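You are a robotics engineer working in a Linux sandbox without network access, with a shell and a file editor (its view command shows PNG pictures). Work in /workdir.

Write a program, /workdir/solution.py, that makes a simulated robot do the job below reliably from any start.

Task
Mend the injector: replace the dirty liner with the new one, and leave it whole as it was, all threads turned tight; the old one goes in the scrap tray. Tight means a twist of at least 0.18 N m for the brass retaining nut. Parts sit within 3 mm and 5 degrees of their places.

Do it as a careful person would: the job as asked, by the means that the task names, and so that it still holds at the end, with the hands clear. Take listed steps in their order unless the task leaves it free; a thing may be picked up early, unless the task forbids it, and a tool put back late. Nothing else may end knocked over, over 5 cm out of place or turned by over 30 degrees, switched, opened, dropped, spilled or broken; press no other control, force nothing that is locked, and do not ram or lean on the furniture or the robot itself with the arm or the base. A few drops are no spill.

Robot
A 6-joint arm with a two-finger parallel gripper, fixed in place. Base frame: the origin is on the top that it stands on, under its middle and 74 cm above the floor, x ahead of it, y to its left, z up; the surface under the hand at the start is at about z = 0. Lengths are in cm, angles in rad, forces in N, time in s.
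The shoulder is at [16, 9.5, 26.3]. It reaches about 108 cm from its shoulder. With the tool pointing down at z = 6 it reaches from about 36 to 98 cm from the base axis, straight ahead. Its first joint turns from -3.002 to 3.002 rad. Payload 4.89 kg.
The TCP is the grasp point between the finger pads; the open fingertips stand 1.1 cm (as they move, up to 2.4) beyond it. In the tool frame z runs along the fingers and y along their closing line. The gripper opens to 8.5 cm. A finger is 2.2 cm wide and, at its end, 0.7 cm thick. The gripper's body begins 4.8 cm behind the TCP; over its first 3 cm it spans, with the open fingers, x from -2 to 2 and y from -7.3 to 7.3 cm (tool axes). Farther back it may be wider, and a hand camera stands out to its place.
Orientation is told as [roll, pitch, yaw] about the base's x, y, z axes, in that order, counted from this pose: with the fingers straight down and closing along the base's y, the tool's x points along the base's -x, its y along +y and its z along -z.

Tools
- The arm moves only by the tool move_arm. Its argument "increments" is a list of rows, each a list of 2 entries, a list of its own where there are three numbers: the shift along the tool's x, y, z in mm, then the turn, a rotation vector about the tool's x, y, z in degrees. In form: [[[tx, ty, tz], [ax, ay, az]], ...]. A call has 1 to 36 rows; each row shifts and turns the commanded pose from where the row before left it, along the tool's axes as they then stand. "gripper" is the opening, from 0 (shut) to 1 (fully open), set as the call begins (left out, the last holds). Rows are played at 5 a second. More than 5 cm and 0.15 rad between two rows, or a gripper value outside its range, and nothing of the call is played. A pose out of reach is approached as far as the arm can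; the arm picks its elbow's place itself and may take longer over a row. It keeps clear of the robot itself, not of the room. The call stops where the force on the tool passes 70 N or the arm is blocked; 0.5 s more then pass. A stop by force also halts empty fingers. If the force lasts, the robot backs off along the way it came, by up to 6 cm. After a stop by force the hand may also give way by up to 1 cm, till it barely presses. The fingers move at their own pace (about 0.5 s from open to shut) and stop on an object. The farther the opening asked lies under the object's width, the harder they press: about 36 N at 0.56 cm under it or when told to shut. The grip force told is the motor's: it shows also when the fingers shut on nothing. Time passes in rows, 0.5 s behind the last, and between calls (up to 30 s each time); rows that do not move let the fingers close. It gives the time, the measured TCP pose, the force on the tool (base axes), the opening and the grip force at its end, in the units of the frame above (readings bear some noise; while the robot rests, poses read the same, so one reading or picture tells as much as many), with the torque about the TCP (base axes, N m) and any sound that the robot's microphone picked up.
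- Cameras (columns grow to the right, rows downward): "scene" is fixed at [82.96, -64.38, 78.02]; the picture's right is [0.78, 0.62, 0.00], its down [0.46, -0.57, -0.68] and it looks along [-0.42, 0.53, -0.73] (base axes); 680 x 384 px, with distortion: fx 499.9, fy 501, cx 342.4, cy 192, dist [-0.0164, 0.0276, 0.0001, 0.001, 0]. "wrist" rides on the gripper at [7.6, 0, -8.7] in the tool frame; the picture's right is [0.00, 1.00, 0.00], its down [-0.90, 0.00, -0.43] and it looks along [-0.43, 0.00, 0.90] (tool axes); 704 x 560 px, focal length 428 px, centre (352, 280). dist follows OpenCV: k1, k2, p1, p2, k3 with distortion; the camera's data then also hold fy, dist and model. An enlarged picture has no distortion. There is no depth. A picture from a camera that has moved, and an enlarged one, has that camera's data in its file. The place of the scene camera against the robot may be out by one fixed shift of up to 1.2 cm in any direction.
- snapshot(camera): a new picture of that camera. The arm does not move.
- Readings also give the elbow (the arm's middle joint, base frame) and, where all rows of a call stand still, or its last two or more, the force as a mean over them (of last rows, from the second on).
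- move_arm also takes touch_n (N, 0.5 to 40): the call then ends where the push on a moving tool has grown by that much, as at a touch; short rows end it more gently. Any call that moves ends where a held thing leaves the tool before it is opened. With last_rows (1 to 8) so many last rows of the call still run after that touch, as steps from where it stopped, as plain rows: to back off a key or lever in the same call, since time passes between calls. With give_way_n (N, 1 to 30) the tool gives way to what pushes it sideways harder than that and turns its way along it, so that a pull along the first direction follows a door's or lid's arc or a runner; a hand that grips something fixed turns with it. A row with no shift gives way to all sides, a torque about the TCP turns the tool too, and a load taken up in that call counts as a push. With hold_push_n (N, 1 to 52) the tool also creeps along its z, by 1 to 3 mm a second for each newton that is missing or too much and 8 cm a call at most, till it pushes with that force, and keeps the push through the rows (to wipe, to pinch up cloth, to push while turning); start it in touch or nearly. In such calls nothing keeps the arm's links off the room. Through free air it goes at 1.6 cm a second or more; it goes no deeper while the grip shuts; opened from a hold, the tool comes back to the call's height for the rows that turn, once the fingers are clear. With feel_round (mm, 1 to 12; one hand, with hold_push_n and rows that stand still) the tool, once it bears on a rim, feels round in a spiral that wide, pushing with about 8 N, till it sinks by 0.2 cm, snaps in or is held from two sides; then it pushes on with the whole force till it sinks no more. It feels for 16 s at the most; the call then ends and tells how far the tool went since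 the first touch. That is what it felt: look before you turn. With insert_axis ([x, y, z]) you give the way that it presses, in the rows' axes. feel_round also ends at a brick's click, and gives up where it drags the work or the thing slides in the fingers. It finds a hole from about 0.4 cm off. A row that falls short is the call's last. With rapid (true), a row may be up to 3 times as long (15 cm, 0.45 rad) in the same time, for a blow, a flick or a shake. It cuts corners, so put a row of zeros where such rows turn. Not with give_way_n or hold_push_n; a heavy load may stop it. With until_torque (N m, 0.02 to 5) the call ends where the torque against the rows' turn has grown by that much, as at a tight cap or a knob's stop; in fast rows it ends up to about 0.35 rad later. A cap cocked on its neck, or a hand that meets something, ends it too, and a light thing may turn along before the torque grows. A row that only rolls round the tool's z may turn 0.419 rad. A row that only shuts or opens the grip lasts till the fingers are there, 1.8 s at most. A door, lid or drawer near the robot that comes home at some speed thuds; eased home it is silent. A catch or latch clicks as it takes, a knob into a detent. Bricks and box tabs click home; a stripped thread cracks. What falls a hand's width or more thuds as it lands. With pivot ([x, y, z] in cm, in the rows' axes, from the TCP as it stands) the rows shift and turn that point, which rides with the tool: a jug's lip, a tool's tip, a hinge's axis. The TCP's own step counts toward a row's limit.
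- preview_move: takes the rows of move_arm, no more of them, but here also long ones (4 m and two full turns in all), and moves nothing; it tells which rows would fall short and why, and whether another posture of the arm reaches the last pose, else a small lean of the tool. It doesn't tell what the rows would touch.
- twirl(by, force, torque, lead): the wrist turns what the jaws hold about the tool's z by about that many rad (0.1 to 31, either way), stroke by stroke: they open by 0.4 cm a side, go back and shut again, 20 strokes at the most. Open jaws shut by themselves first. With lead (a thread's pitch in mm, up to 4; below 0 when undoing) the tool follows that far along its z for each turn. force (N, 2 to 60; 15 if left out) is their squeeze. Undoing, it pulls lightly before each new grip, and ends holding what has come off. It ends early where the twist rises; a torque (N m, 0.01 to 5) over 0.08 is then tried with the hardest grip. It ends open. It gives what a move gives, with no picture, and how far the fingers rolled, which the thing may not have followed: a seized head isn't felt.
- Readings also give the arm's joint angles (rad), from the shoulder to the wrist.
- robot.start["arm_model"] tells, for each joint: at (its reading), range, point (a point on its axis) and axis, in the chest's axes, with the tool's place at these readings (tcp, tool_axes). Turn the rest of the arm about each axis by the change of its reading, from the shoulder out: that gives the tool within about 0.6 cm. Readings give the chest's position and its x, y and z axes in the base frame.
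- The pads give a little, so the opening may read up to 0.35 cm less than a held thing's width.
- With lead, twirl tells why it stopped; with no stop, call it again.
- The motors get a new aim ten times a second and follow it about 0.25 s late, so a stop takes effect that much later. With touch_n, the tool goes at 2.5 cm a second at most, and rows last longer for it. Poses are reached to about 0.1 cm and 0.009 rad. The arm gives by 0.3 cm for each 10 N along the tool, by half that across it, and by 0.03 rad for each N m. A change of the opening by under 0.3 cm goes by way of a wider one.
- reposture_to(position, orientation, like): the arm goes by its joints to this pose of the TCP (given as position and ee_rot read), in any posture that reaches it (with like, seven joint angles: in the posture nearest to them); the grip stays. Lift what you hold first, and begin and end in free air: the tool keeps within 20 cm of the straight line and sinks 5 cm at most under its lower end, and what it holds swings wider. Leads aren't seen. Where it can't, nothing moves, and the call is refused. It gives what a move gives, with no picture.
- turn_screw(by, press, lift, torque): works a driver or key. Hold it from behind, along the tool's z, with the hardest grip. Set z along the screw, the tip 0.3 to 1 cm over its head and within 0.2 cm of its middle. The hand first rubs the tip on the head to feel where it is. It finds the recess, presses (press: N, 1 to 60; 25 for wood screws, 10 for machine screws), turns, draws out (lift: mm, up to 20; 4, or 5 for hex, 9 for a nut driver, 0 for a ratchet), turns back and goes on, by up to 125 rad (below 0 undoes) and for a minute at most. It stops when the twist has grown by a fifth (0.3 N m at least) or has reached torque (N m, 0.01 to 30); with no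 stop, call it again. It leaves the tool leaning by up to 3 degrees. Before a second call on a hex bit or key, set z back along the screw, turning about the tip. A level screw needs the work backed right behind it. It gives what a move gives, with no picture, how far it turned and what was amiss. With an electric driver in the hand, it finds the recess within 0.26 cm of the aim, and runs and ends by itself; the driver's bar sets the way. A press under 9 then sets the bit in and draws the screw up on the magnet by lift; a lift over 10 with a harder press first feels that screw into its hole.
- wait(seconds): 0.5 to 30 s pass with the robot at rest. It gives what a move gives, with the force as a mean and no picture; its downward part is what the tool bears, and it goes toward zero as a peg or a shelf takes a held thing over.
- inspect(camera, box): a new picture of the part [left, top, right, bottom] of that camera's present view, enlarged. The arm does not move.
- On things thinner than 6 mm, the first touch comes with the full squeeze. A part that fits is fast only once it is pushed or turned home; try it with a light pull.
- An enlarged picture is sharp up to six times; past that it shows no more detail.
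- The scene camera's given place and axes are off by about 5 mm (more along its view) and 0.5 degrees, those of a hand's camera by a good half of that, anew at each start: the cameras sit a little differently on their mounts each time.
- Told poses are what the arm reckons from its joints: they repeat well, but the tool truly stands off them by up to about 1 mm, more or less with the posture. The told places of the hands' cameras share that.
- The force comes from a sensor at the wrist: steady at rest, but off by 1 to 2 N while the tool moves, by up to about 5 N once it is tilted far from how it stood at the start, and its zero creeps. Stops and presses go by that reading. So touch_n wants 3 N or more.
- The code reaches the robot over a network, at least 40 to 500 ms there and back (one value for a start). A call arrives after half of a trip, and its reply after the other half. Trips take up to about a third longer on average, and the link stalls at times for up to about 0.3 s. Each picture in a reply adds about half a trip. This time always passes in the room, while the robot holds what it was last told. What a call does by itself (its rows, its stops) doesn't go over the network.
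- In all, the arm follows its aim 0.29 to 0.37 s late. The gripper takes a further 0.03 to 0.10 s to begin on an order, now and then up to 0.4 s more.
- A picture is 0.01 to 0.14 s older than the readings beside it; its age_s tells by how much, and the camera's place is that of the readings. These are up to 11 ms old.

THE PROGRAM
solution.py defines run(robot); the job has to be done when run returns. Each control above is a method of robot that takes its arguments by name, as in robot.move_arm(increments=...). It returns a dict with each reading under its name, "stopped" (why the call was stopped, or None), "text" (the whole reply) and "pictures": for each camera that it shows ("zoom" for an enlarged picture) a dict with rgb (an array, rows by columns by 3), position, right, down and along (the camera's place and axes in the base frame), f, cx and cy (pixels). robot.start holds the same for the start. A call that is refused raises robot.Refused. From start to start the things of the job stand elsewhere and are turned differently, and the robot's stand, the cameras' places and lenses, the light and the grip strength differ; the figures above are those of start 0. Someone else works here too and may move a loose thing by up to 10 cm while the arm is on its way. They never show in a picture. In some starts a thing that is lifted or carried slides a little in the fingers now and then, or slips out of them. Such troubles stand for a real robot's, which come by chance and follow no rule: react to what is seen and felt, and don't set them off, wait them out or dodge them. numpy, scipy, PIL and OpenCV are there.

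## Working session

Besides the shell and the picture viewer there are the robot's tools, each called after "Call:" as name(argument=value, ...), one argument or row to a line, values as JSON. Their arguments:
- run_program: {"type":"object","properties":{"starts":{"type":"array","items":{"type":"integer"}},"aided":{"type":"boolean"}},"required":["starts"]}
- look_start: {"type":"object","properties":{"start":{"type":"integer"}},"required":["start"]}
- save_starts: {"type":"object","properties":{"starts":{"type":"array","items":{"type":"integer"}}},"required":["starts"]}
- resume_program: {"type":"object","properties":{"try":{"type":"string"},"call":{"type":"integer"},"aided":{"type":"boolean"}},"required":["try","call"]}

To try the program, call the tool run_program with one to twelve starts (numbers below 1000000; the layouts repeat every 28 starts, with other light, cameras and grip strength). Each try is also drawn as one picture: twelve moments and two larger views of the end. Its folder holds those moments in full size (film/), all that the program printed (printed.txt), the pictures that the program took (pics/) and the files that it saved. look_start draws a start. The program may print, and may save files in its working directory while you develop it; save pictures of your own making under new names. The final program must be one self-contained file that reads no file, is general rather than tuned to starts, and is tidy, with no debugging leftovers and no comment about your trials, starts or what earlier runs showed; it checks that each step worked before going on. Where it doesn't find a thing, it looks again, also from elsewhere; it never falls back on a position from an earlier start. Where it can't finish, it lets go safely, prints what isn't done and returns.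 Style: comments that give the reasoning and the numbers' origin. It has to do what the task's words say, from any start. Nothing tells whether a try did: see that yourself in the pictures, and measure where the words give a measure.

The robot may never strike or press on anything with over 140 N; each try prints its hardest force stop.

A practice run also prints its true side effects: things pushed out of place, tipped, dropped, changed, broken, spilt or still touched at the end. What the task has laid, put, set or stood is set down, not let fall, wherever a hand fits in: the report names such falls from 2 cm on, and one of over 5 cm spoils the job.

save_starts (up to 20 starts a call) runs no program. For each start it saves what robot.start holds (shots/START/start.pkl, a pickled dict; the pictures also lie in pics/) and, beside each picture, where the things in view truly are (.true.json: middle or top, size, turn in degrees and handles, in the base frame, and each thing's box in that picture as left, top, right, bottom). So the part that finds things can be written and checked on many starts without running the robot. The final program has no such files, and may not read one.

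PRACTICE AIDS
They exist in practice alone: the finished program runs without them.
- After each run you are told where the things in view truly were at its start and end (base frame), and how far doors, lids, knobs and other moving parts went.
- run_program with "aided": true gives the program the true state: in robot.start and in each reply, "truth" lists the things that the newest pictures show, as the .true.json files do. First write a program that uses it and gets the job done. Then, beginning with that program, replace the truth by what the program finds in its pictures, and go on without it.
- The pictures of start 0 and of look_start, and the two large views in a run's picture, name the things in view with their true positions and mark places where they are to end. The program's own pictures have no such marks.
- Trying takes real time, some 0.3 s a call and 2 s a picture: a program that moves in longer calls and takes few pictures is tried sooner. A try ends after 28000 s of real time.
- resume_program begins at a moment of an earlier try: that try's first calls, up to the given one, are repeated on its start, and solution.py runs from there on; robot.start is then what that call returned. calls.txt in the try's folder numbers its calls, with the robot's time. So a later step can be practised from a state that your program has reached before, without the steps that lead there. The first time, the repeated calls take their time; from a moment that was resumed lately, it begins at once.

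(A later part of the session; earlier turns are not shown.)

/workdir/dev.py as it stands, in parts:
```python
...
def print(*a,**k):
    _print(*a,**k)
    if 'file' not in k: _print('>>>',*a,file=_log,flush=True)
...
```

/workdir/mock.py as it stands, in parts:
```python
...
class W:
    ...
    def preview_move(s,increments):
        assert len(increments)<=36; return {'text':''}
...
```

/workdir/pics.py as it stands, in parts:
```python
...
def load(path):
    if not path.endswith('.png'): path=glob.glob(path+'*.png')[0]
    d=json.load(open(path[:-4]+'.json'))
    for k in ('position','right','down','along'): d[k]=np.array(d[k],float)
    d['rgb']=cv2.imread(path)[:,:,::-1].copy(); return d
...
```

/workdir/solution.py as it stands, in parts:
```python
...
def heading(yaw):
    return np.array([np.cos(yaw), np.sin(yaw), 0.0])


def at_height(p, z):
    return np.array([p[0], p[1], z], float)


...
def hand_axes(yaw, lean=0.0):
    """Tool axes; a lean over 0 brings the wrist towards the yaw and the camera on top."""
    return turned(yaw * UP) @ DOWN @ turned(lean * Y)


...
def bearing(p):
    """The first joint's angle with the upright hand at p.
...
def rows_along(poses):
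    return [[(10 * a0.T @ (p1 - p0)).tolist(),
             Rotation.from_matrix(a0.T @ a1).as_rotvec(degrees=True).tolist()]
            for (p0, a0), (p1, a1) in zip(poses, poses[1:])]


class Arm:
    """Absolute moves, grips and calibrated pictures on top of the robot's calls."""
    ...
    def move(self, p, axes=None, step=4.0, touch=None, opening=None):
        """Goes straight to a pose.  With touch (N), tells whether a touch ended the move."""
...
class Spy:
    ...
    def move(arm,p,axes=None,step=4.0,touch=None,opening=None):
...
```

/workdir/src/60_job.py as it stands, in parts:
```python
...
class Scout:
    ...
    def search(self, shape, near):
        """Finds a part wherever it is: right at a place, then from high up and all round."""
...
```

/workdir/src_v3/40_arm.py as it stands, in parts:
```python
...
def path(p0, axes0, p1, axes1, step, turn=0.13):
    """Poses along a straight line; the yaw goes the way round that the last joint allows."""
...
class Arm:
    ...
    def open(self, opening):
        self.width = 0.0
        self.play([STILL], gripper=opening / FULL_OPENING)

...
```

```bash
cd /workdir && cat sh.py; grep -n "===\|>>>" runs/019_start2/log.txt; tail -50 runs/019_start2/log.txt | cut -c1-230
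```

```text
import sys,re
# sh.py run from_marker to_marker [max]  -> compact log
L=open(f'runs/{sys.argv[1]}/log.txt').read().split('\n')
f=lambda m,d:(next((i for i,l in enumerate(L) if (l.startswith(f'  {m} ') if m[0]=='#' else m in l)),d))
a,b=f(sys.argv[2],0),f(sys.argv[3],len(L))
for l in L[a:b+1][:int(sys.argv[4]) if len(sys.argv)>4 else 999]:
    l=re.sub(r"\['stopped in row (\d+): (.{0,40}).*",r'STOP\1 \2',l); l=re.sub(r' +',' ',l).replace(', ',' ').replace("'",'').replace('{} ','').replace('r[0. 0. 0.] ','').replace('d[0. 0. 0.] ','').replace('[ ','[')
    l=re.sub(r' t\d+\.\d+','',l); l=re.sub(r'gf\S+ ','',l); l=re.sub(r'rot\[-?0\.0\d* -?0\.0\d* (\S+)\]',r'y\1',l)
    print(l[:220])
37:=== survey -> None 
117:=== remove_nut -> None 
151:=== remove_head -> None 
174:>>> While scrapping the dirty liner: [ 24.9 -32.1  14. ] is out of reach.
180:>>> While scrapping the dirty liner: [ 24.9 -32.1  14. ] is out of reach.
186:>>> While scrapping the dirty liner: [ 24.9 -32.1  14. ] is out of reach.
192:>>> While scrapping the dirty liner: [ 24.9 -32.1  14. ] is out of reach.
196:>>> Not done: scrapping the dirty liner, putting the new liner in, putting the head back, putting the nut back, tightening the nut
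  #104 t164.9 n2 d[0. 0. 0.] r[0. 0. 0.] {} p[40.46, -39.07, 3.29] rot[0.0, 0.0, 1.161] F[-0.52, 0.57, 0.73] Tz0.03 gap1.77 gf33.9 j6 -2.269 
  #105 t166.3 n1 d[0. 0. 0.] r[0. 0. 0.] {'gripper': 0.4} p[40.46, -39.07, 3.29] rot[0.0, 0.0, 1.161] F[-0.41, 0.43, 0.67] Tz0.02 gap3.41 gf0.1 j6 -2.269 
  #106 t167.4 n1 d[  0.   0. -40.] r[0. 0. 0.] {} p[40.44, -39.05, 7.32] rot[-0.002, 0.0, 1.159] F[-0.1, 0.4, -0.4] Tz-0.02 gap3.41 gf0.0 j6 -2.269 
park -> None TRUE new liner [66.3, -29.1, 4.9] tilt 0 yaw -2.0 TRUE septum head [40.5, -39.0, 1.8] tilt 0 yaw -15.0 TRUE brass retaining nut [49.4, -40.6, 0.8] tilt 0 yaw 141.0 TRUE liner board [66.3, -29.7, 2.2] tilt 0 yaw -2.0
=== remove_head -> None 
  #109 t169.3 n2 d[  0.    0.  -66.4] r[0. 0. 0.] {} p[40.43, -39.0, 13.89] rot[0.0, 0.0, 1.161] F[0.1, -0.3, -0.6] Tz0.01 gap3.41 gf0.1 j6 -2.269 
  #110 t171.1 n4 d[-119.9  -49.6   -8. ] r[  0.   0. -14.] {'gripper': 0.262} p[48.93, -29.15, 14.68] rot[0.003, -0.002, 1.405] F[-0.2, 0.4, -0.2] Tz0.01 gap2.21 gf0.0 j6 -2.262 
  #111 inspect
    fit injector Pose([ 48.95 -29.06   8.8 ],[0. 0. 1.],0.50) guess [ 48.91 -29.17   8.8 ] TRUE injector stand [49.0, -29.0, 4.4] tilt 0 yaw 0.0
  #112 t173.3 n3 d[ 2.2 -0.2 -9.9] r[  0. -20.   0.] {} p[48.89, -29.54, 15.76] rot[0.002, -0.349, 1.408] F[-0.6, 0.2, 0.5] Tz-0.03 gap2.21 gf0.1 j6 -2.416 
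  #113 t174.5 n1 d[0. 0. 0.] r[0. 0. 0.] {'gripper': 0.262} p[48.9, -29.54, 15.75] rot[0.002, -0.349, 1.408] F[-0.84, 0.58, 0.4] Tz-0.03 gap2.21 gf0.0 j6 -2.416 
  #114 t177.0 n8 d[13.7  0.  37.6] r[0. 0. 0.] {'touch_n': 6} p[48.92, -29.53, 11.7] rot[0.002, -0.349, 1.408] F[0.1, 0.1, 1.0] Tz-0.02 gap2.21 gf0.1 j6 -2.417 
  #115 t178.1 n1 d[-0.2  0.3  0.1] r[0. 0. 0.] {} p[48.92, -29.53, 11.7] rot[0.002, -0.349, 1.408] F[0.2, 0.1, 0.9] Tz-0.02 gap2.21 gf0.0 j6 -2.417 
  #116 t179.2 n1 d[-0.2  0.3  0.1] r[-0.  0. -0.] {} p[48.81, -29.48, 11.7] rot[0.002, -0.349, 1.408] F[-0.1, -0.2, 0.5] Tz-0.01 gap2.21 gf0.0 j6 -2.417 
  #117 t180.3 n1 d[ 0.  -0.5 -0. ] r[0. 0. 0.] {} p[48.81, -29.48, 11.7] rot[0.002, -0.349, 1.408] F[0.2, -0.1, 0.1] Tz0.0 gap2.21 gf0.1 j6 -2.417 
  #118 t181.4 n1 d[ 0.  -0.5 -0. ] r[0. 0. 0.] {} p[48.95, -29.44, 11.68] rot[0.002, -0.349, 1.408] F[0.3, -0.1, 0.5] Tz0.01 gap2.21 gf0.1 j6 -2.416 
  #119 t182.6 n1 d[ 0.5  0.4 -0.2] r[-0.  0. -0.] {} p[48.9, -29.53, 11.67] rot[0.002, -0.349, 1.408] F[0.0, 0.1, 0.2] Tz0.0 gap2.21 gf0.1 j6 -2.417 
  #120 t184.4 n2 d[0. 0. 0.] r[0. 0. 0.] {'gripper': 0.0} p[48.9, -29.53, 11.68] rot[0.002, -0.349, 1.408] F[-0.31, 0.19, 0.2] Tz-0.02 gap0.65 gf32.6 j6 -2.417 
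grip -> None dirty liner grasp [2.66  0.    8.695] [-0.342  0.    -0.94 ]
  #121 inspect
    fit dirty liner Pose([ 48.94 -28.86   2.54],[-0.   -0.03  1.  ],0.21) guess [ 48.96 -29.06   2.6 ] TRUE dirty liner [49.0, -29.0, 6.5] tilt 1 yaw -1.0
see_grasp dirty liner [2.496 0.048 8.813] [-0.318  0.    -0.948] 0.21
  #122 t188.8 n14 d[-23.    0.  -62.9] r[0. 0. 0.] {'touch_n': 7} p[48.89, -29.53, 18.39] rot[0.002, -0.349, 1.408] F[-0.3, 0.4, -0.3] Tz-0.05 gap0.65 gf32.7 j6 -2.417 
  #123 preview would fall short: row 21, 23 (row 21: the arm would meet the robot's body; short by 5.1 cm and 0.035 rad; no clear postu
  #124 preview would fall short: row 26, 27, 29 (row 26: the arm would meet the robot's body; short by 1.2 cm and 0.0 rad; no clear pos
  #126 preview would fall short: row 21 (row 21: the arm would meet the robot's body; short by 4.5 cm and 0.017 rad; another posture of
  #127 preview would fall short: row 26, 27 (row 26: the arm would meet the robot's body; short by 0.6 cm and 0.0 rad; another posture 
>>> While scrapping the dirty liner: [ 24.9 -32.1  14. ] is out of reach.
  #128 t191.4 n1 d[-2.4  0.  -6.5] r[0. 0. 0.] {'touch_n': 10.0} p[48.88, -29.52, 19.04] rot[0.002, -0.349, 1.408] F[-0.5, 0.6, -0.1] Tz-0.07 gap0.65 gf32.6 j6 -2.417 
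  #129 preview would fall short: row 20, 22 (row 20: the arm would meet the robot's body; short by 5.2 cm and 0.035 rad; no clear postu
  #130 preview would fall short: row 25, 26, 28 (row 25: the arm would meet the robot's body; short by 1.2 cm and 0.0 rad; no clear pos
  #132 preview would fall short: row 20 (row 20: the arm would meet the robot's body; short by 4.5 cm and 0.017 rad; another posture of
  #133 preview would fall short: row 25, 26 (row 25: the arm would meet the robot's body; short by 0.6 cm and 0.0 rad; another posture 
>>> While scrapping the dirty liner: [ 24.9 -32.1  14. ] is out of reach.
  #134 t194.1 n1 d[0. 0. 0.] r[0. 0. 0.] {'touch_n': 10.0} p[48.88, -29.53, 19.03] rot[0.002, -0.349, 1.408] F[-0.21, 0.43, 0.2] Tz-0.03 gap0.65 gf32.4 j6 -2.417 
  #135 preview would fall short: row 20, 22 (row 20: the arm would meet the robot's body; short by 5.2 cm and 0.035 rad; no clear postu
  #136 preview would fall short: row 25, 26, 28 (row 25: the arm would meet the robot's body; short by 1.2 cm and 0.0 rad; no clear pos
  #138 preview would fall short: row 20 (row 20: the arm would meet the robot's body; short by 4.5 cm and 0.017 rad; another posture of
  #139 preview would fall short: row 25, 26 (row 25: the arm would meet the robot's body; short by 0.6 cm and 0.0 rad; another posture 
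>>> While scrapping the dirty liner: [ 24.9 -32.1  14. ] is out of reach.
  #140 t196.8 n1 d[0. 0. 0.] r[0. 0. 0.] {'touch_n': 10.0} p[48.88, -29.53, 19.03] rot[0.002, -0.349, 1.408] F[-0.03, 0.44, 0.17] Tz-0.04 gap0.65 gf32.8 j6 -2.417 
  #141 preview would fall short: row 20, 22 (row 20: the arm would meet the robot's body; short by 5.2 cm and 0.035 rad; no clear postu
  #142 preview would fall short: row 25, 26, 28 (row 25: the arm would meet the robot's body; short by 1.2 cm and 0.0 rad; no clear pos
  #144 preview would fall short: row 20 (row 20: the arm would meet the robot's body; short by 4.5 cm and 0.017 rad; another posture of
  #145 preview would fall short: row 25, 26 (row 25: the arm would meet the robot's body; short by 0.6 cm and 0.0 rad; another posture 
>>> While scrapping the dirty liner: [ 24.9 -32.1  14. ] is out of reach.
  #146 t199.3 n1 d[0. 0. 0.] r[0. 0. 0.] {'touch_n': 10.0} p[48.88, -29.53, 19.03] rot[0.002, -0.349, 1.408] F[-0.34, 0.45, 0.05] Tz-0.05 gap0.65 gf32.6 j6 -2.417 
  #147 t200.4 n1 d[0. 0. 0.] r[0. 0. 0.] {'touch_n': 10.0} p[48.88, -29.53, 19.03] rot[0.002, -0.349, 1.408] F[-0.52, 0.5, -0.05] Tz-0.05 gap0.65 gf33.2 j6 -2.417 
  #148 t201.7 n1 d[0. 0. 0.] r[0. 0. 0.] {'touch_n': 10.0} p[48.88, -29.53, 19.03] rot[0.002, -0.349, 1.408] F[-0.46, 0.59, -0.03] Tz-0.06 gap0.65 gf33.0 j6 -2.417 
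>>> Not done: scrapping the dirty liner, putting the new liner in, putting the head back, putting the nut back, tightening the nut
```

View /workdir/runs/019_start2/film.png

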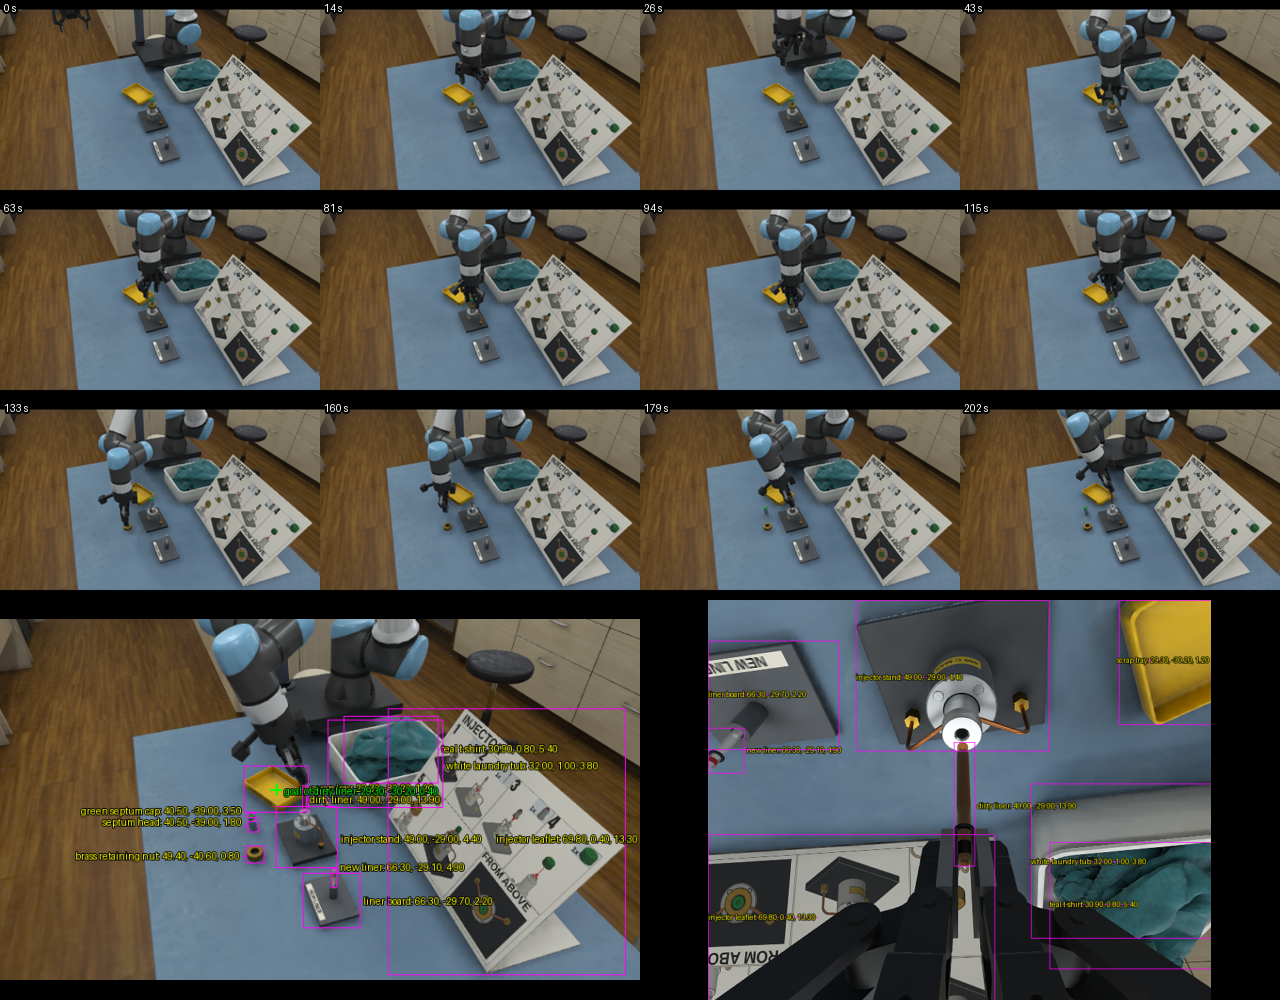

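```bash
cd /workdir && grep -n "===\|>>>\|DROP\|MOVE\|^park\|^nudge\|^examine\|^grip" runs/019_start16/log.txt | cut -c1-330
```

```text
1:MOVES {'insert_liner': 'board', 'refit_nut': 'nut', 'remove_nut': 'stand'}
37:=== survey -> None 
38:MOVE stand [7.88 6.13 0.  ]
58:grip -> None brass nut grasp [-0.002  0.     2.57 ] [-0.002  0.    -1.   ]
68:grip -> None brass nut grasp [-0.014  0.     2.565] [-0.002  0.    -1.   ]
75:grip -> None brass nut grasp [-0.019  0.     2.57 ] [-0.002  0.    -1.   ]
84:grip -> None brass nut grasp [0.108 0.    2.585] [-0.002  0.    -1.   ]
109:park -> None TRUE new liner [35.3, -20.6, 4.9] tilt 0 yaw 158.0 TRUE septum head [51.0, -20.9, 10.6] tilt 0 yaw -180.0 TRUE brass retaining nut [51.6, -9.9, 0.8] tilt 0 yaw -79.0 TRUE liner board [35.5, -20.0, 2.2] tilt 0 yaw 158.0
110:=== remove_nut -> None 
124:grip -> None septum head grasp [-0.051  0.     3.33 ] [ 0.002  0.    -1.   ]
146:park -> None TRUE new liner [35.3, -20.6, 4.9] tilt 0 yaw 158.0 TRUE septum head [60.5, -11.4, 1.8] tilt 0 yaw -165.0 TRUE brass retaining nut [51.6, -9.9, 0.8] tilt 0 yaw -79.0 TRUE liner board [35.5, -20.0, 2.2] tilt 0 yaw 158.0
147:=== remove_head -> None 
156:grip -> None dirty liner grasp [2.639 0.    8.701] [-0.34  0.   -0.94]
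173:=== scrap_liner -> None 
174:MOVE board [6.   4.68 0.  ]
190:grip -> None new liner grasp [0.03 0.   8.97] [-0.004  0.    -1.   ]
197:DROP tilt new liner [ 46.27 -20.39  20.45]
200:>>> While putting the new liner in: the part slipped from the fingers.
216:examine -> Pose([ 43.26 -23.66   0.15],[-0.02  1.    0.06],0.61) TRUE new liner [43.1, -19.7, 0.4] tilt 88 yaw 1.0
222:nudge -> None 
232:examine -> Pose([ 43.13 -27.08   0.2 ],[-0.    1.    0.05],0.63) TRUE new liner [43.0, -23.2, 0.4] tilt 88 yaw 0.0
238:nudge -> None 
248:examine -> Pose([ 43.13 -28.2    0.17],[-0.    1.    0.05],0.57) TRUE new liner [43.0, -24.2, 0.4] tilt 88 yaw 0.0
259:grip -> None new liner grasp [-0.604  0.     2.856] [ 0.956  0.    -0.294]
282:park -> None TRUE new liner [42.5, -10.0, 0.4] tilt 88 yaw 13.0 TRUE septum head [60.5, -11.4, 1.8] tilt 0 yaw -165.0 TRUE brass retaining nut [51.6, -9.9, 0.8] tilt 0 yaw -79.0 TRUE liner board [35.2, -20.6, 2.2] tilt 0 yaw 150.0 TRUE dirty liner [70.5, -22.8, 0.8] tilt 88 yaw 149.0
289:examine -> Pose([ 43.52 -13.81   0.23],[-0.22  0.97  0.04],0.59) TRUE new liner [42.5, -10.0, 0.4] tilt 88 yaw 13.0
296:grip -> None new liner grasp [-1.461  0.     3.643] [ 0.859  0.    -0.512]
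319:park -> None TRUE new liner [42.5, -9.9, 0.4] tilt 88 yaw 33.0 TRUE septum head [60.5, -11.4, 1.8] tilt 0 yaw -165.0 TRUE brass retaining nut [51.6, -9.9, 0.8] tilt 0 yaw -79.0 TRUE liner board [35.2, -20.6, 2.2] tilt 0 yaw 150.0 TRUE dirty liner [70.5, -22.8, 0.8] tilt 88 yaw 149.0
326:examine -> Pose([ 44.81 -13.2    0.16],[-0.54  0.84  0.04],0.60) TRUE new liner [42.5, -9.9, 0.4] tilt 88 yaw 33.0
333:grip -> None new liner grasp [-1.472  0.     3.672] [ 0.856  0.    -0.516]
356:park -> None TRUE new liner [42.5, -9.8, 0.4] tilt 88 yaw 29.0 TRUE septum head [60.5, -11.4, 1.8] tilt 0 yaw -165.0 TRUE brass retaining nut [51.6, -9.9, 0.8] tilt 0 yaw -79.0 TRUE liner board [35.2, -20.6, 2.2] tilt 0 yaw 150.0 TRUE dirty liner [70.5, -22.8, 0.8] tilt 88 yaw 149.0
363:examine -> Pose([ 44.49 -13.25   0.18],[-0.47  0.88  0.05],0.59) TRUE new liner [42.5, -9.8, 0.4] tilt 88 yaw 29.0
374:grip -> None new liner grasp [-1.538  0.     3.702] [ 0.854  0.    -0.52 ]
397:park -> None TRUE new liner [42.4, -9.8, 0.4] tilt 88 yaw 22.0 TRUE septum head [60.5, -11.4, 1.8] tilt 0 yaw -165.0 TRUE brass retaining nut [51.6, -9.9, 0.8] tilt 0 yaw -79.0 TRUE liner board [35.2, -20.6, 2.2] tilt 0 yaw 150.0 TRUE dirty liner [70.5, -22.8, 0.8] tilt 88 yaw 149.0
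404:examine -> Pose([ 43.99 -13.51   0.21],[-0.37  0.93  0.05],0.60) TRUE new liner [42.4, -9.8, 0.4] tilt 88 yaw 22.0
417:>>> While putting the new liner in: the fingers shut to 0.0 cm, not on the new liner.
432:examine -> Pose([ 51.3  -15.19   0.3 ],[-0.96  0.29  0.04],0.57) TRUE new liner [47.4, -14.1, 0.4] tilt 88 yaw -108.0
448:grip -> None new liner grasp [-3.388  0.     3.376] [ 0.958  0.    -0.287]
471:park -> None TRUE new liner [42.4, -9.7, 0.4] tilt 88 yaw -132.0 TRUE septum head [60.5, -11.4, 1.8] tilt 0 yaw -165.0 TRUE brass retaining nut [51.6, -9.9, 0.8] tilt 0 yaw -79.0 TRUE liner board [35.2, -20.6, 2.2] tilt 0 yaw 150.0 TRUE dirty liner [70.5, -22.8, 0.8] tilt 88 yaw 149.0
478:examine -> Pose([ 45.44 -12.34   0.17],[-0.73  0.68  0.05],0.59) TRUE new liner [42.4, -9.7, 0.4] tilt 88 yaw -132.0
492:grip -> None new liner grasp [-1.391  0.     3.727] [ 0.858  0.    -0.514]
515:park -> None TRUE new liner [42.4, -9.7, 0.4] tilt 88 yaw -134.0 TRUE septum head [60.5, -11.4, 1.8] tilt 0 yaw -165.0 TRUE brass retaining nut [51.6, -9.9, 0.8] tilt 0 yaw -79.0 TRUE liner board [35.2, -20.6, 2.2] tilt 0 yaw 150.0 TRUE dirty liner [70.5, -22.8, 0.8] tilt 88 yaw 149.0
522:examine -> Pose([ 45.37 -12.49   0.17],[-0.71  0.7   0.05],0.60) TRUE new liner [42.4, -9.7, 0.4] tilt 88 yaw -134.0
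533:grip -> None new liner grasp [-1.397  0.     3.661] [ 0.848  0.    -0.53 ]
553:>>> While putting the new liner in: the hand did not get to [ 43.1 -10.6   1.8].
573:park -> None TRUE new liner [42.5, -10.0, 0.4] tilt 88 yaw -139.0 TRUE septum head [60.5, -11.4, 1.8] tilt 0 yaw -165.0 TRUE brass retaining nut [51.6, -9.9, 0.8] tilt 0 yaw -79.0 TRUE liner board [35.2, -20.6, 2.2] tilt 0 yaw 150.0 TRUE dirty liner [70.5, -22.8, 0.8] tilt 88 yaw 149.0
580:examine -> Pose([ 45.19 -13.06   0.19],[-0.64  0.77  0.05],0.61) TRUE new liner [42.5, -10.0, 0.4] tilt 88 yaw -139.0
588:grip -> None new liner grasp [-1.479  0.     3.697] [ 0.853  0.    -0.523]
611:park -> None TRUE new liner [42.4, -10.0, 0.4] tilt 88 yaw -142.0 TRUE septum head [60.5, -11.4, 1.8] tilt 0 yaw -165.0 TRUE brass retaining nut [51.6, -9.9, 0.8] tilt 0 yaw -79.0 TRUE liner board [35.2, -20.6, 2.2] tilt 0 yaw 150.0 TRUE dirty liner [70.5, -22.8, 0.8] tilt 88 yaw 149.0
618:examine -> Pose([ 44.93 -13.13   0.17],[-0.6   0.8   0.04],0.60) TRUE new liner [42.4, -10.0, 0.4] tilt 88 yaw -142.0
626:grip -> None new liner grasp [-1.421  0.     3.771] [ 0.854  0.    -0.521]
649:park -> None TRUE new liner [42.5, -9.9, 0.4] tilt 88 yaw -146.0 TRUE septum head [60.5, -11.4, 1.8] tilt 0 yaw -165.0 TRUE brass retaining nut [51.6, -9.9, 0.8] tilt 0 yaw -79.0 TRUE liner board [35.2, -20.6, 2.2] tilt 0 yaw 150.0 TRUE dirty liner [70.5, -22.8, 0.8] tilt 88 yaw 149.0
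656:examine -> Pose([ 44.72 -13.2    0.21],[-0.54  0.84  0.05],0.60) TRUE new liner [42.5, -9.9, 0.4] tilt 88 yaw -146.0
667:grip -> None new liner grasp [-1.436  0.     3.668] [ 0.854  0.    -0.52 ]
690:park -> None TRUE new liner [42.5, -10.0, 0.4] tilt 88 yaw -151.0 TRUE septum head [60.5, -11.4, 1.8] tilt 0 yaw -165.0 TRUE brass retaining nut [51.6, -9.9, 0.8] tilt 0 yaw -79.0 TRUE liner board [35.2, -20.6, 2.2] tilt 0 yaw 150.0 TRUE dirty liner [70.5, -22.8, 0.8] tilt 88 yaw 149.0
697:examine -> Pose([ 44.45 -13.5    0.19],[-0.46  0.89  0.04],0.60) TRUE new liner [42.5, -10.0, 0.4] tilt 88 yaw -151.0
707:grip -> None new liner grasp [-2.641  0.     4.369] [ 0.855  0.    -0.519]
732:park -> None TRUE new liner [42.4, -9.8, 0.4] tilt 88 yaw -159.0 TRUE septum head [60.5, -11.4, 1.8] tilt 0 yaw -165.0 TRUE brass retaining nut [51.6, -9.9, 0.8] tilt 0 yaw -79.0 TRUE liner board [35.2, -20.6, 2.2] tilt 0 yaw 150.0 TRUE dirty liner [70.5, -22.8, 0.8] tilt 88 yaw 149.0
733:>>> While putting the new liner in: the new liner can not be stood up.
736:>>> Not done: putting the new liner in, putting the head back, putting the nut back, tightening the nut
```

View /workdir/runs/019_start16/film.png

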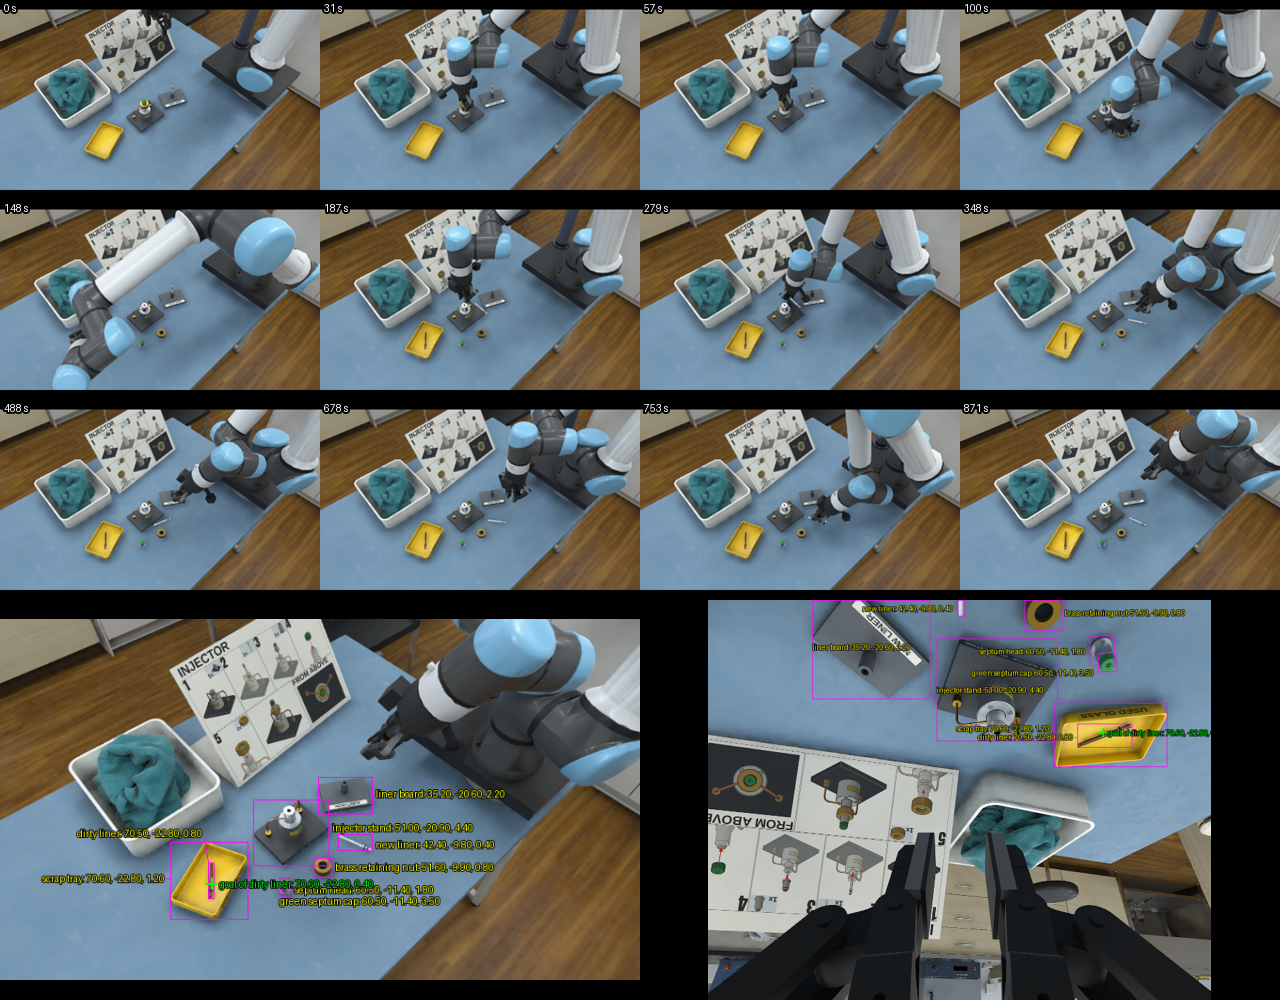

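```bash
cd /workdir && sed -n '289,296p;326,333p;404,418p;545,556p' runs/019_start16/log.txt | cut -c1-260; grep -c "fall short" runs/019_start*/log.txt; python3 - <<'E'
import pickle
s=pickle.load(open('shots/0/start.pkl','rb')) if __import__('os').path.exists('shots/0/start.pkl') else None
import glob
print(glob.glob('shots/*')[:3])
s=pickle.load(open(glob.glob('shots/*/start.pkl')[0],'rb'))
print(s['arm_model'])
E
```

```text
examine -> Pose([ 43.52 -13.81   0.23],[-0.22  0.97  0.04],0.59) TRUE new liner [42.5, -10.0, 0.4] tilt 88 yaw 13.0
  #250 t314.9 n1 d[  0.    0.  -12.1] r[0. 0. 0.] {} p[43.84, -5.35, 18.19] rot[-0.002, -0.004, -2.475] F[0.4, -0.2, -1.0] Tz-0.02 gap2.21 gf0.0 j6 1.977 
  #251 t318.1 n13 d[-49.3  10.4  12.1] r[-16. -29. -62.] {} p[42.83, -10.85, 18.23] rot[0.0, -0.494, -1.347] F[0.9, 1.2, 1.1] Tz-0.1 gap2.21 gf0.0 j6 0.895 
  #252 t323.4 n3 d[ 54.9   0.  100.6] r[0. 0. 0.] {'touch_n': 10.0, 'gripper': 0.262} p[42.84, -10.82, 6.74] rot[0.0, -0.494, -1.349] F[1.4, 1.3, 1.1] Tz-0.12 gap2.21 gf0.1 j6 0.899 
  #253 t325.7 n8 d[19.2  0.  35.1] r[0. 0. 0.] {'touch_n': 6} p[42.81, -10.78, 2.75] rot[0.0, -0.494, -1.349] F[0.4, 0.2, 1.6] Tz-0.05 gap2.21 gf0.1 j6 0.899 
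  #254 t326.6 n1 d[-0.4  0.2  0.2] r[-0.  0.  0.] {} p[42.88, -10.87, 2.76] rot[0.0, -0.494, -1.349] F[1.6, 0.8, 1.5] Tz-0.14 gap2.21 gf0.0 j6 0.897 
  #255 t327.8 n2 d[0. 0. 0.] r[0. 0. 0.] {'gripper': 0.0} p[42.88, -10.87, 2.75] rot[0.0, -0.494, -1.349] F[1.56, 0.6, 1.61] Tz-0.15 gap0.63 gf32.0 j6 0.897 
grip -> None new liner grasp [-1.461  0.     3.643] [ 0.859  0.    -0.512]
examine -> Pose([ 44.81 -13.2    0.16],[-0.54  0.84  0.04],0.60) TRUE new liner [42.5, -9.9, 0.4] tilt 88 yaw 33.0
  #284 t362.7 n1 d[  0.    0.  -12.1] r[0. 0. 0.] {} p[38.36, -6.94, 18.23] rot[0.005, 0.002, -0.08] F[0.5, 0.7, -0.3] Tz-0.02 gap2.21 gf0.1 j6 -0.55 
  #285 t365.6 n11 d[-54.7  -8.4  13. ] r[ 13. -29.  50.] {} p[43.14, -10.56, 18.14] rot[0.0, -0.499, -0.995] F[0.8, 1.2, 1.4] Tz-0.12 gap2.21 gf0.1 j6 0.463 
  #286 t370.8 n3 d[ 54.9   0.  100.5] r[0. 0. 0.] {'touch_n': 10.0, 'gripper': 0.262} p[43.13, -10.53, 6.7] rot[0.0, -0.501, -0.993] F[1.0, 0.8, 1.7] Tz-0.09 gap2.21 gf0.1 j6 0.463 
  #287 t373.1 n8 d[19.2  0.  35.1] r[0. 0. 0.] {'touch_n': 6} p[43.16, -10.52, 2.69] rot[0.0, -0.501, -0.993] F[1.0, -0.6, 1.6] Tz-0.03 gap2.21 gf0.1 j6 0.463 
  #288 t374.0 n1 d[-0.6 -0.5  0.3] r[-0.  0. -0.] {} p[43.13, -10.65, 2.68] rot[0.0, -0.501, -0.993] F[1.0, 0.2, 1.4] Tz-0.08 gap2.21 gf0.1 j6 0.459 
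  #289 t375.2 n2 d[0. 0. 0.] r[0. 0. 0.] {'gripper': 0.0} p[43.13, -10.65, 2.67] rot[0.0, -0.501, -0.993] F[1.19, 0.44, 1.44] Tz-0.09 gap0.63 gf31.9 j6 0.459 
grip -> None new liner grasp [-1.472  0.     3.672] [ 0.856  0.    -0.516]
examine -> Pose([ 43.99 -13.51   0.21],[-0.37  0.93  0.05],0.60) TRUE new liner [42.4, -9.8, 0.4] tilt 88 yaw 22.0
  #356 t462.8 n1 d[  0.    0.  -12.1] r[0. 0. 0.] {} p[43.15, -5.05, 18.21] rot[-0.005, 0.003, -2.433] F[0.0, 0.3, -0.1] Tz-0.02 gap2.21 gf0.0 j6 1.929 
  #357 t466.3 n14 d[-47.6  11.   11.9] r[-17. -29. -68.] {} p[42.78, -10.44, 18.21] rot[0.002, -0.497, -1.195] F[2.0, 0.4, 2.0] Tz-0.14 gap2.21 gf0.1 j6 0.716 
  #358 t471.5 n3 d[ 54.9   0.  100.6] r[0. 0. 0.] {'touch_n': 10.0, 'gripper': 0.262} p[42.81, -10.41, 6.79] rot[0.0, -0.496, -1.188] F[0.8, 1.0, 1.7] Tz-0.07 gap2.21 gf0.1 j6 0.709 
  #359 t473.8 n8 d[19.2  0.  35.1] r[0. 0. 0.] {'touch_n': 6} p[42.78, -10.41, 2.78] rot[0.0, -0.496, -1.188] F[0.3, 0.7, 1.1] Tz-0.05 gap2.21 gf0.0 j6 0.709 
  #360 t474.7 n1 d[-1.8 -0.1  1. ] r[-0.  0. -0.] {} p[42.85, -10.6, 2.78] rot[0.0, -0.496, -1.188] F[0.3, 0.7, 0.9] Tz-0.05 gap2.21 gf0.1 j6 0.703 
  #361 t475.5 n1 d[-0.5 -0.1  0.3] r[0. 0. 0.] {} p[42.85, -10.59, 2.78] rot[0.0, -0.496, -1.188] F[0.2, 0.3, 1.3] Tz-0.03 gap2.21 gf0.0 j6 0.703 
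  #362 t476.4 n1 d[-0.6 -0.1  0.3] r[0. 0. 0.] {} p[42.87, -10.75, 2.8] rot[0.0, -0.496, -1.188] F[0.9, -0.2, 1.4] Tz-0.06 gap2.21 gf0.2 j6 0.698 
  #363 t477.3 n1 d[ 0.4  0.2 -0.2] r[0. 0. 0.] {} p[42.87, -10.75, 2.8] rot[0.0, -0.496, -1.188] F[1.1, -0.3, 1.4] Tz-0.08 gap2.21 gf0.0 j6 0.698 
  #364 t478.2 n1 d[ 0.4  0.2 -0.2] r[-0.  0. -0.] {} p[42.93, -10.66, 2.76] rot[0.0, -0.496, -1.188] F[0.6, -0.3, 1.6] Tz-0.05 gap2.21 gf0.1 j6 0.702 
  #365 t479.1 n1 d[ 0.  -0.5 -0. ] r[0. 0. 0.] {} p[42.78, -10.69, 2.78] rot[0.0, -0.496, -1.188] F[0.7, 0.4, 0.6] Tz-0.08 gap2.21 gf0.1 j6 0.7 
  #366 t480.5 n2 d[0. 0. 0.] r[0. 0. 0.] {'gripper': 0.0} p[42.78, -10.69, 2.77] rot[0.0, -0.496, -1.188] F[0.69, 0.34, 0.9] Tz-0.05 gap0.0 gf26.8 j6 0.7 
  #367 t481.6 n1 d[0. 0. 0.] r[0. 0. 0.] {'gripper': 0.26} p[42.78, -10.69, 2.76] rot[0.0, -0.496, -1.188] F[0.54, 0.44, 1.04] Tz-0.07 gap2.21 gf0.1 j6 0.7 
>>> While putting the new liner in: the fingers shut to 0.0 cm, not on the new liner.
  #368 t488.4 n4 d[ -74.1    0.  -135.6] r[0. 0. 0.] {'touch_n': 10.0} p[42.77, -10.72, 18.19] rot[0.0, -0.496, -1.188] F[1.0, 0.1, 1.1] Tz-0.09 gap2.21 gf0.0 j6 0.698 
see_grasp new liner [-1.2    0.033  3.723] [ 0.829  0.    -0.56 ] 0.53
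check_grasp -> None new liner grasp [-1.19   0.     3.859] [ 0.821  0.    -0.571]
  #492 t638.1 n3 d[46. -0. 70.] r[ 0. -3. -0.] {'touch_n': 6} p[42.92, -10.26, 4.16] rot[0.005, -0.614, -0.821] F[0.2, 0.2, 1.7] Tz-0.03 gap0.63 gf31.7 j6 0.25 
  #493 inspect
    fit new liner Pose([ 45.09 -12.5    1.82],[-0.68  0.73 -0.02],0.52) guess [ 45.11 -12.59   1.69] TRUE new liner [42.4, -9.7, 1.9] tilt 95 yaw -140.0
see_grasp new liner [-1.203  0.044  3.712] [ 0.829  0.    -0.559] 0.52
check_grasp -> None new liner grasp [-1.19   0.     3.859] [ 0.821  0.    -0.571]
  #494 t641.7 n13 d[14.3  0.  20.5] r[0. 0. 0.] {'touch_n': 4} p[43.04, -10.27, 3.97] rot[0.005, -0.614, -0.821] F[1.1, 0.5, 1.0] Tz-0.11 gap0.63 gf31.8 j6 0.251 
>>> While putting the new liner in: the hand did not get to [ 43.1 -10.6   1.8].
  #495 t646.0 n3 d[-51.1   0.4 -72.5] r[0. 0. 0.] {'touch_n': 10.0} p[42.97, -10.21, 12.86] rot[0.004, -0.614, -0.821] F[0.4, -0.2, 0.9] Tz-0.04 gap0.63 gf31.8 j6 0.253 
  #498 t647.0 n1 d[ -7.4   0.1 -10.5] r[0. 0. 0.] {} p[42.99, -10.22, 14.13] rot[0.005, -0.614, -0.821] F[0.5, -0.3, 0.2] Tz-0.04 gap0.63 gf31.9 j6 0.253 
  #499 t648.8 n6 d[ 4.4 -1.6 -1.7] r[ 1. 35.  3.] {} p[42.59, -9.96, 14.19] rot[-0.004, -0.002, -0.881] F[-0.1, 0.3, -0.1] Tz0.0 gap0.63 gf31.9 j6 0.257 
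runs/019_start1/log.txt:4
runs/019_start10/log.txt:0
runs/019_start14/log.txt:0
runs/019_start16/log.txt:14
runs/019_start2/log.txt:16
runs/019_start5/log.txt:0
runs/019_start7/log.txt:0
runs/019_start9/log.txt:0
['shots/3', 'shots/84', 'shots/56']
{'at': [1.65911, -0.0644, 0.0, 1.84708, 1.78198, 1.56975, 1.65894], 'range': [[-2.96706, 2.96706], [-1.65806, 1.95477], [0.0, 0.0], [0.03491, 2.86234], [-1.15192, 4.76475], [-2.96706, 2.96706], [-3.05433, 3.05433]], 'point': [[6.0, 0.0, 0.0], [-7.75, -1.22, 0.0], [-7.75, -1.22, 0.0], [5.54, -2.78, 42.42], [2.16, 35.39, 34.17], [-10.49, 34.27, 34.17], [-11.38, 44.22, 24.16]], 'axis': [[0.0, 0.0, 1.0], [-0.9961, -0.0882, 0.0], [0.0, 0.0, 0.0], [-0.9961, -0.0882, 0.0], [0.9961, 0.0882, 0.0], [0.0882, -0.9961, 0.0007], [-0.001, -0.0008, -1.0]], 'slides': [False, False, False, False, False, False, False], 'tcp': [-11.39, 44.21, 9.96], 'tool_axes': [[-1.0, -0.0003, 0.001], [-0.0003, 1.0, -0.0008], [-0.001, -0.0008, -1.0]]}
```

```bash
cd /workdir && cat > reach.py <<'E'

import pickle,re
def run(robot):
    arm=Arm(robot); arm.move(at_height(arm.aim,32)); arm.move(np.array([55.,-20,32]),hand_axes(-0.6)); out=[]
    for az in (-0.95,-0.2):
      for z in (3,14,24):
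        for lean in (-0.75,-0.35,0,0.5,0.95):
          for turn in np.arange(-2.5,2.6,1.0) if lean else (-2.5,0,1.5):
            ps=[np.array([6,0,z])+r*heading(az) for r in np.arange(62,15,-2.)]
            axes=hand_axes(bearing(ps[12])+turn,lean)
            first=rows_along(path(arm.aim,arm.aim_axes,ps[0],axes,15,0.5))
            rows=first+rows_along([(p,axes) for p in ps])
            t=robot.preview_move(increments=rows[:36])['text']
            out.append((az,z,lean,turn,axes,ps,len(first),t))
    pickle.dump(out,open('reach.pkl','wb'))
E
cat src/[0-9]*.py reach.py > solution.py
```

```text
(no output)
```

Call:
run_program(
  starts=[2],
  aided=true,
)

```text
start 2: the program ran to its end; ended at 52 s after 164 calls; force stops 0; side effects: none; picture: runs/020_start2/film.png
truly, at the start (base frame, cm): new liner middle [66.3, -29.1, 4.9], turned -2.0 degrees; septum head middle [49.0, -29.0, 10.6], turned 0.0 degrees; green septum cap middle [49.0, -29.0, 12.3], turned 0.0 degrees; brass retaining nut middle [49.0, -29.0, 9.1], turned 0.0 degrees; inj scrap top [29.3, -30.2, 0.4], turned 24.0 degrees; scrap tray middle [29.3, -30.2, 1.2], turned 24.0 degrees
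truly, at the end (base frame, cm): new liner middle [66.3, -29.1, 4.9], turned -2.0 degrees; septum head middle [49.0, -29.0, 10.6], turned 0.0 degrees; green septum cap middle [49.0, -29.0, 12.3], turned 0.0 degrees; brass retaining nut middle [49.0, -29.0, 9.1], turned 0.0 degrees; inj scrap top [29.3, -30.2, 0.4], turned 24.0 degrees; injector stand middle [49.0, -29.0, 4.4], turned 0.0 degrees; injector leaflet middle [69.8, 0.4, 13.3], turned -4.0 degrees; liner board middle [66.3, -29.7, 2.2], turned -2.0 degrees; teal t-shirt middle [30.9, 0.8, 5.4], its own corners (two of the hem, then the upper outer ends) [[22.7, 3.8, 0.6], [26.1, 2.0, 0.5], [23.2, -3.9, 3.0], [23.5, -3.9, 0.5]], the middle of its top edge [33.4, 1.2, 9.6], 11% lying open; scrap tray middle [29.3, -30.2, 1.2], turned 24.0 degrees; white laundry tub middle [32.0, 1.0, 3.8], turned 0.0 degrees
```

```bash
cd /workdir && python3 - <<'E'
import pickle,re,numpy as np
out=pickle.load(open('runs/020_start2/reach.pkl','rb'))
print(out[0][-1][:600]); print(out[50][-1][:600])
import collections
rows=collections.defaultdict(list)
for az,z,lean,turn,axes,ps,n0,t in out:
    m=re.search(r'would fall short: rows? ([\d, ]+)',t)
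    bad=[int(x) for x in re.findall(r'\d+',m.group(1))] if m else []
    k=[b-n0 for b in bad]   # index in ps
    kk=[x for x in k if x>=0]
    if kk:
        p=ps[min(kk)]; w=p-24.2*axes[:,2]
        rows[az,z,lean].append(f"{turn:+.1f}:r{np.hypot(p[0]-6,p[1]):.0f} w{np.hypot(w[0]-6,w[1]):.0f}{'*' if len(kk)<len(k) else ''}{'B' if 'body' in t else 'J'}")
    else: rows[az,z,lean].append(f'{turn:+.1f}:ok')
for k,v in rows.items(): print(k,'  '.join(v))
E
```

```text
would fall short: row 30, 31 (row 30: the arm would meet the robot's body; short by 1.4 cm and 0.0 rad; no clear posture reaches the last pose from here; it does with the tool turned by [0.017, 0.454, 0.244] rad about the base axes)
would fall short: row 28 (row 28: the arm would meet the robot's body; short by 0.4 cm and 0.0 rad; no clear posture reaches the last pose from here; it does with the tool turned by [0.035, 0.14, 0.209] rad about the base axes)
(-0.95, 3, -0.75) -2.5:r18 w34B  -1.5:r16 w26B  -0.5:r42 w34B  +0.5:r52 w36B  +1.5:r34 w31B  +2.5:r26 w38B
(-0.95, 3, -0.35) -2.5:r20 w28B  -1.5:r24 w28B  -0.5:r32 w27B  +0.5:r34 w26B  +1.5:r30 w28B  +2.5:r28 w33B
(-0.95, 3, 0) -2.5:r28 w28B  +0.0:r28 w28B  +1.5:r28 w28B
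(-0.95, 3, 0.5) -2.5:r38 w27B  -1.5:r28 w27B  -0.5:r26 w35B  +0.5:r20 w32B  +1.5:r20 w27B  +2.5:r32 w28B
(-0.95, 3, 0.95) -2.5:r54 w36B  -1.5:r34 w34B  -0.5:r24 w40B  +0.5:r18 w38B  +1.5:ok  +2.5:r38 w32B
(-0.95, 14, -0.75) -2.5:ok  -1.5:ok  -0.5:r34 w26B  +0.5:r42 w26B  +1.5:r32 w29B  +2.5:r18 w30J
(-0.95, 14, -0.35) -2.5:ok  -1.5:r20 w24B  -0.5:r30 w25B  +0.5:r32 w24B  +1.5:r24 w22B  +2.5:r16 w22J
(-0.95, 14, 0) -2.5:r22 w22B  +0.0:r22 w22B  +1.5:r22 w22B
(-0.95, 14, 0.5) -2.5:r36 w25B  -1.5:r22 w22B  -0.5:r18 w27B  +0.5:ok  +1.5:r16 w23B  +2.5:r30 w26B
(-0.95, 14, 0.95) -2.5:r44 w26B  -1.5:r36 w36B  -0.5:r16 w32B  +0.5:ok  +1.5:ok  +2.5:r30 w26B
(-0.95, 24, -0.75) -2.5:ok  -1.5:ok  -0.5:r30 w23B  +0.5:r38 w22B  +1.5:r32 w29B  +2.5:r18 w30J
(-0.95, 24, -0.35) -2.5:ok  -1.5:ok  -0.5:r22 w18B  +0.5:r24 w16B  +1.5:r24 w22B  +2.5:r16 w22J
(-0.95, 24, 0) -2.5:r20 w20B  +0.0:r18 w18B  +1.5:r20 w20B
(-0.95, 24, 0.5) -2.5:r26 w15B  -1.5:r24 w23B  -0.5:ok  +0.5:ok  +1.5:ok  +2.5:r22 w19B
(-0.95, 24, 0.95) -2.5:r42 w24B  -1.5:r36 w36B  -0.5:ok  +0.5:ok  +1.5:ok  +2.5:r30 w26B
(-0.2, 3, -0.75) -2.5:ok  -1.5:r16 w26B  -0.5:r36 w28B  +0.5:r44 w28B  +1.5:r28 w26B  +2.5:r18 w30J
(-0.2, 3, -0.35) -2.5:r18 w26B  -1.5:r24 w28B  -0.5:r32 w27B  +0.5:r34 w26B  +1.5:r30 w28B  +2.5:r22 w27B
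(-0.2, 3, 0) -2.5:r28 w28B  +0.0:r28 w28B  +1.5:r28 w28B
(-0.2, 3, 0.5) -2.5:r36 w25B  -1.5:r28 w27B  -0.5:r18 w27B  +0.5:ok  +1.5:r20 w27B  +2.5:r30 w26B
(-0.2, 3, 0.95) -2.5:r50 w32B  -1.5:r22 w25B  -0.5:ok  +0.5:ok  +1.5:ok  +2.5:r32 w27B
(-0.2, 14, -0.75) -2.5:ok  -1.5:ok  -0.5:r34 w26B  +0.5:r42 w26B  +1.5:r24 w23B  +2.5:r18 w30J
(-0.2, 14, -0.35) -2.5:ok  -1.5:r20 w24B  -0.5:r30 w25B  +0.5:r32 w24B  +1.5:r24 w22B  +2.5:r16 w22J
(-0.2, 14, 0) -2.5:r22 w22B  +0.0:r22 w22B  +1.5:r22 w22B
(-0.2, 14, 0.5) -2.5:r36 w25B  -1.5:r22 w22B  -0.5:r18 w27B  +0.5:ok  +1.5:r16 w23B  +2.5:r30 w26B
(-0.2, 14, 0.95) -2.5:r44 w26B  -1.5:r22 w25B  -0.5:ok  +0.5:ok  +1.5:ok  +2.5:r30 w26B
(-0.2, 24, -0.75) -2.5:ok  -1.5:ok  -0.5:r30 w23B  +0.5:r38 w22B  +1.5:r26 w24B  +2.5:r18 w30J
(-0.2, 24, -0.35) -2.5:ok  -1.5:ok  -0.5:r22 w18B  +0.5:r24 w16B  +1.5:r24 w22B  +2.5:r16 w22J
(-0.2, 24, 0) -2.5:r20 w20B  +0.0:r18 w18B  +1.5:r20 w20B
(-0.2, 24, 0.5) -2.5:r26 w15B  -1.5:r24 w23B  -0.5:ok  +0.5:ok  +1.5:ok  +2.5:r22 w19B
(-0.2, 24, 0.95) -2.5:r44 w26B  -1.5:r26 w28B  -0.5:ok  +0.5:ok  +1.5:ok  +2.5:r30 w26B
```

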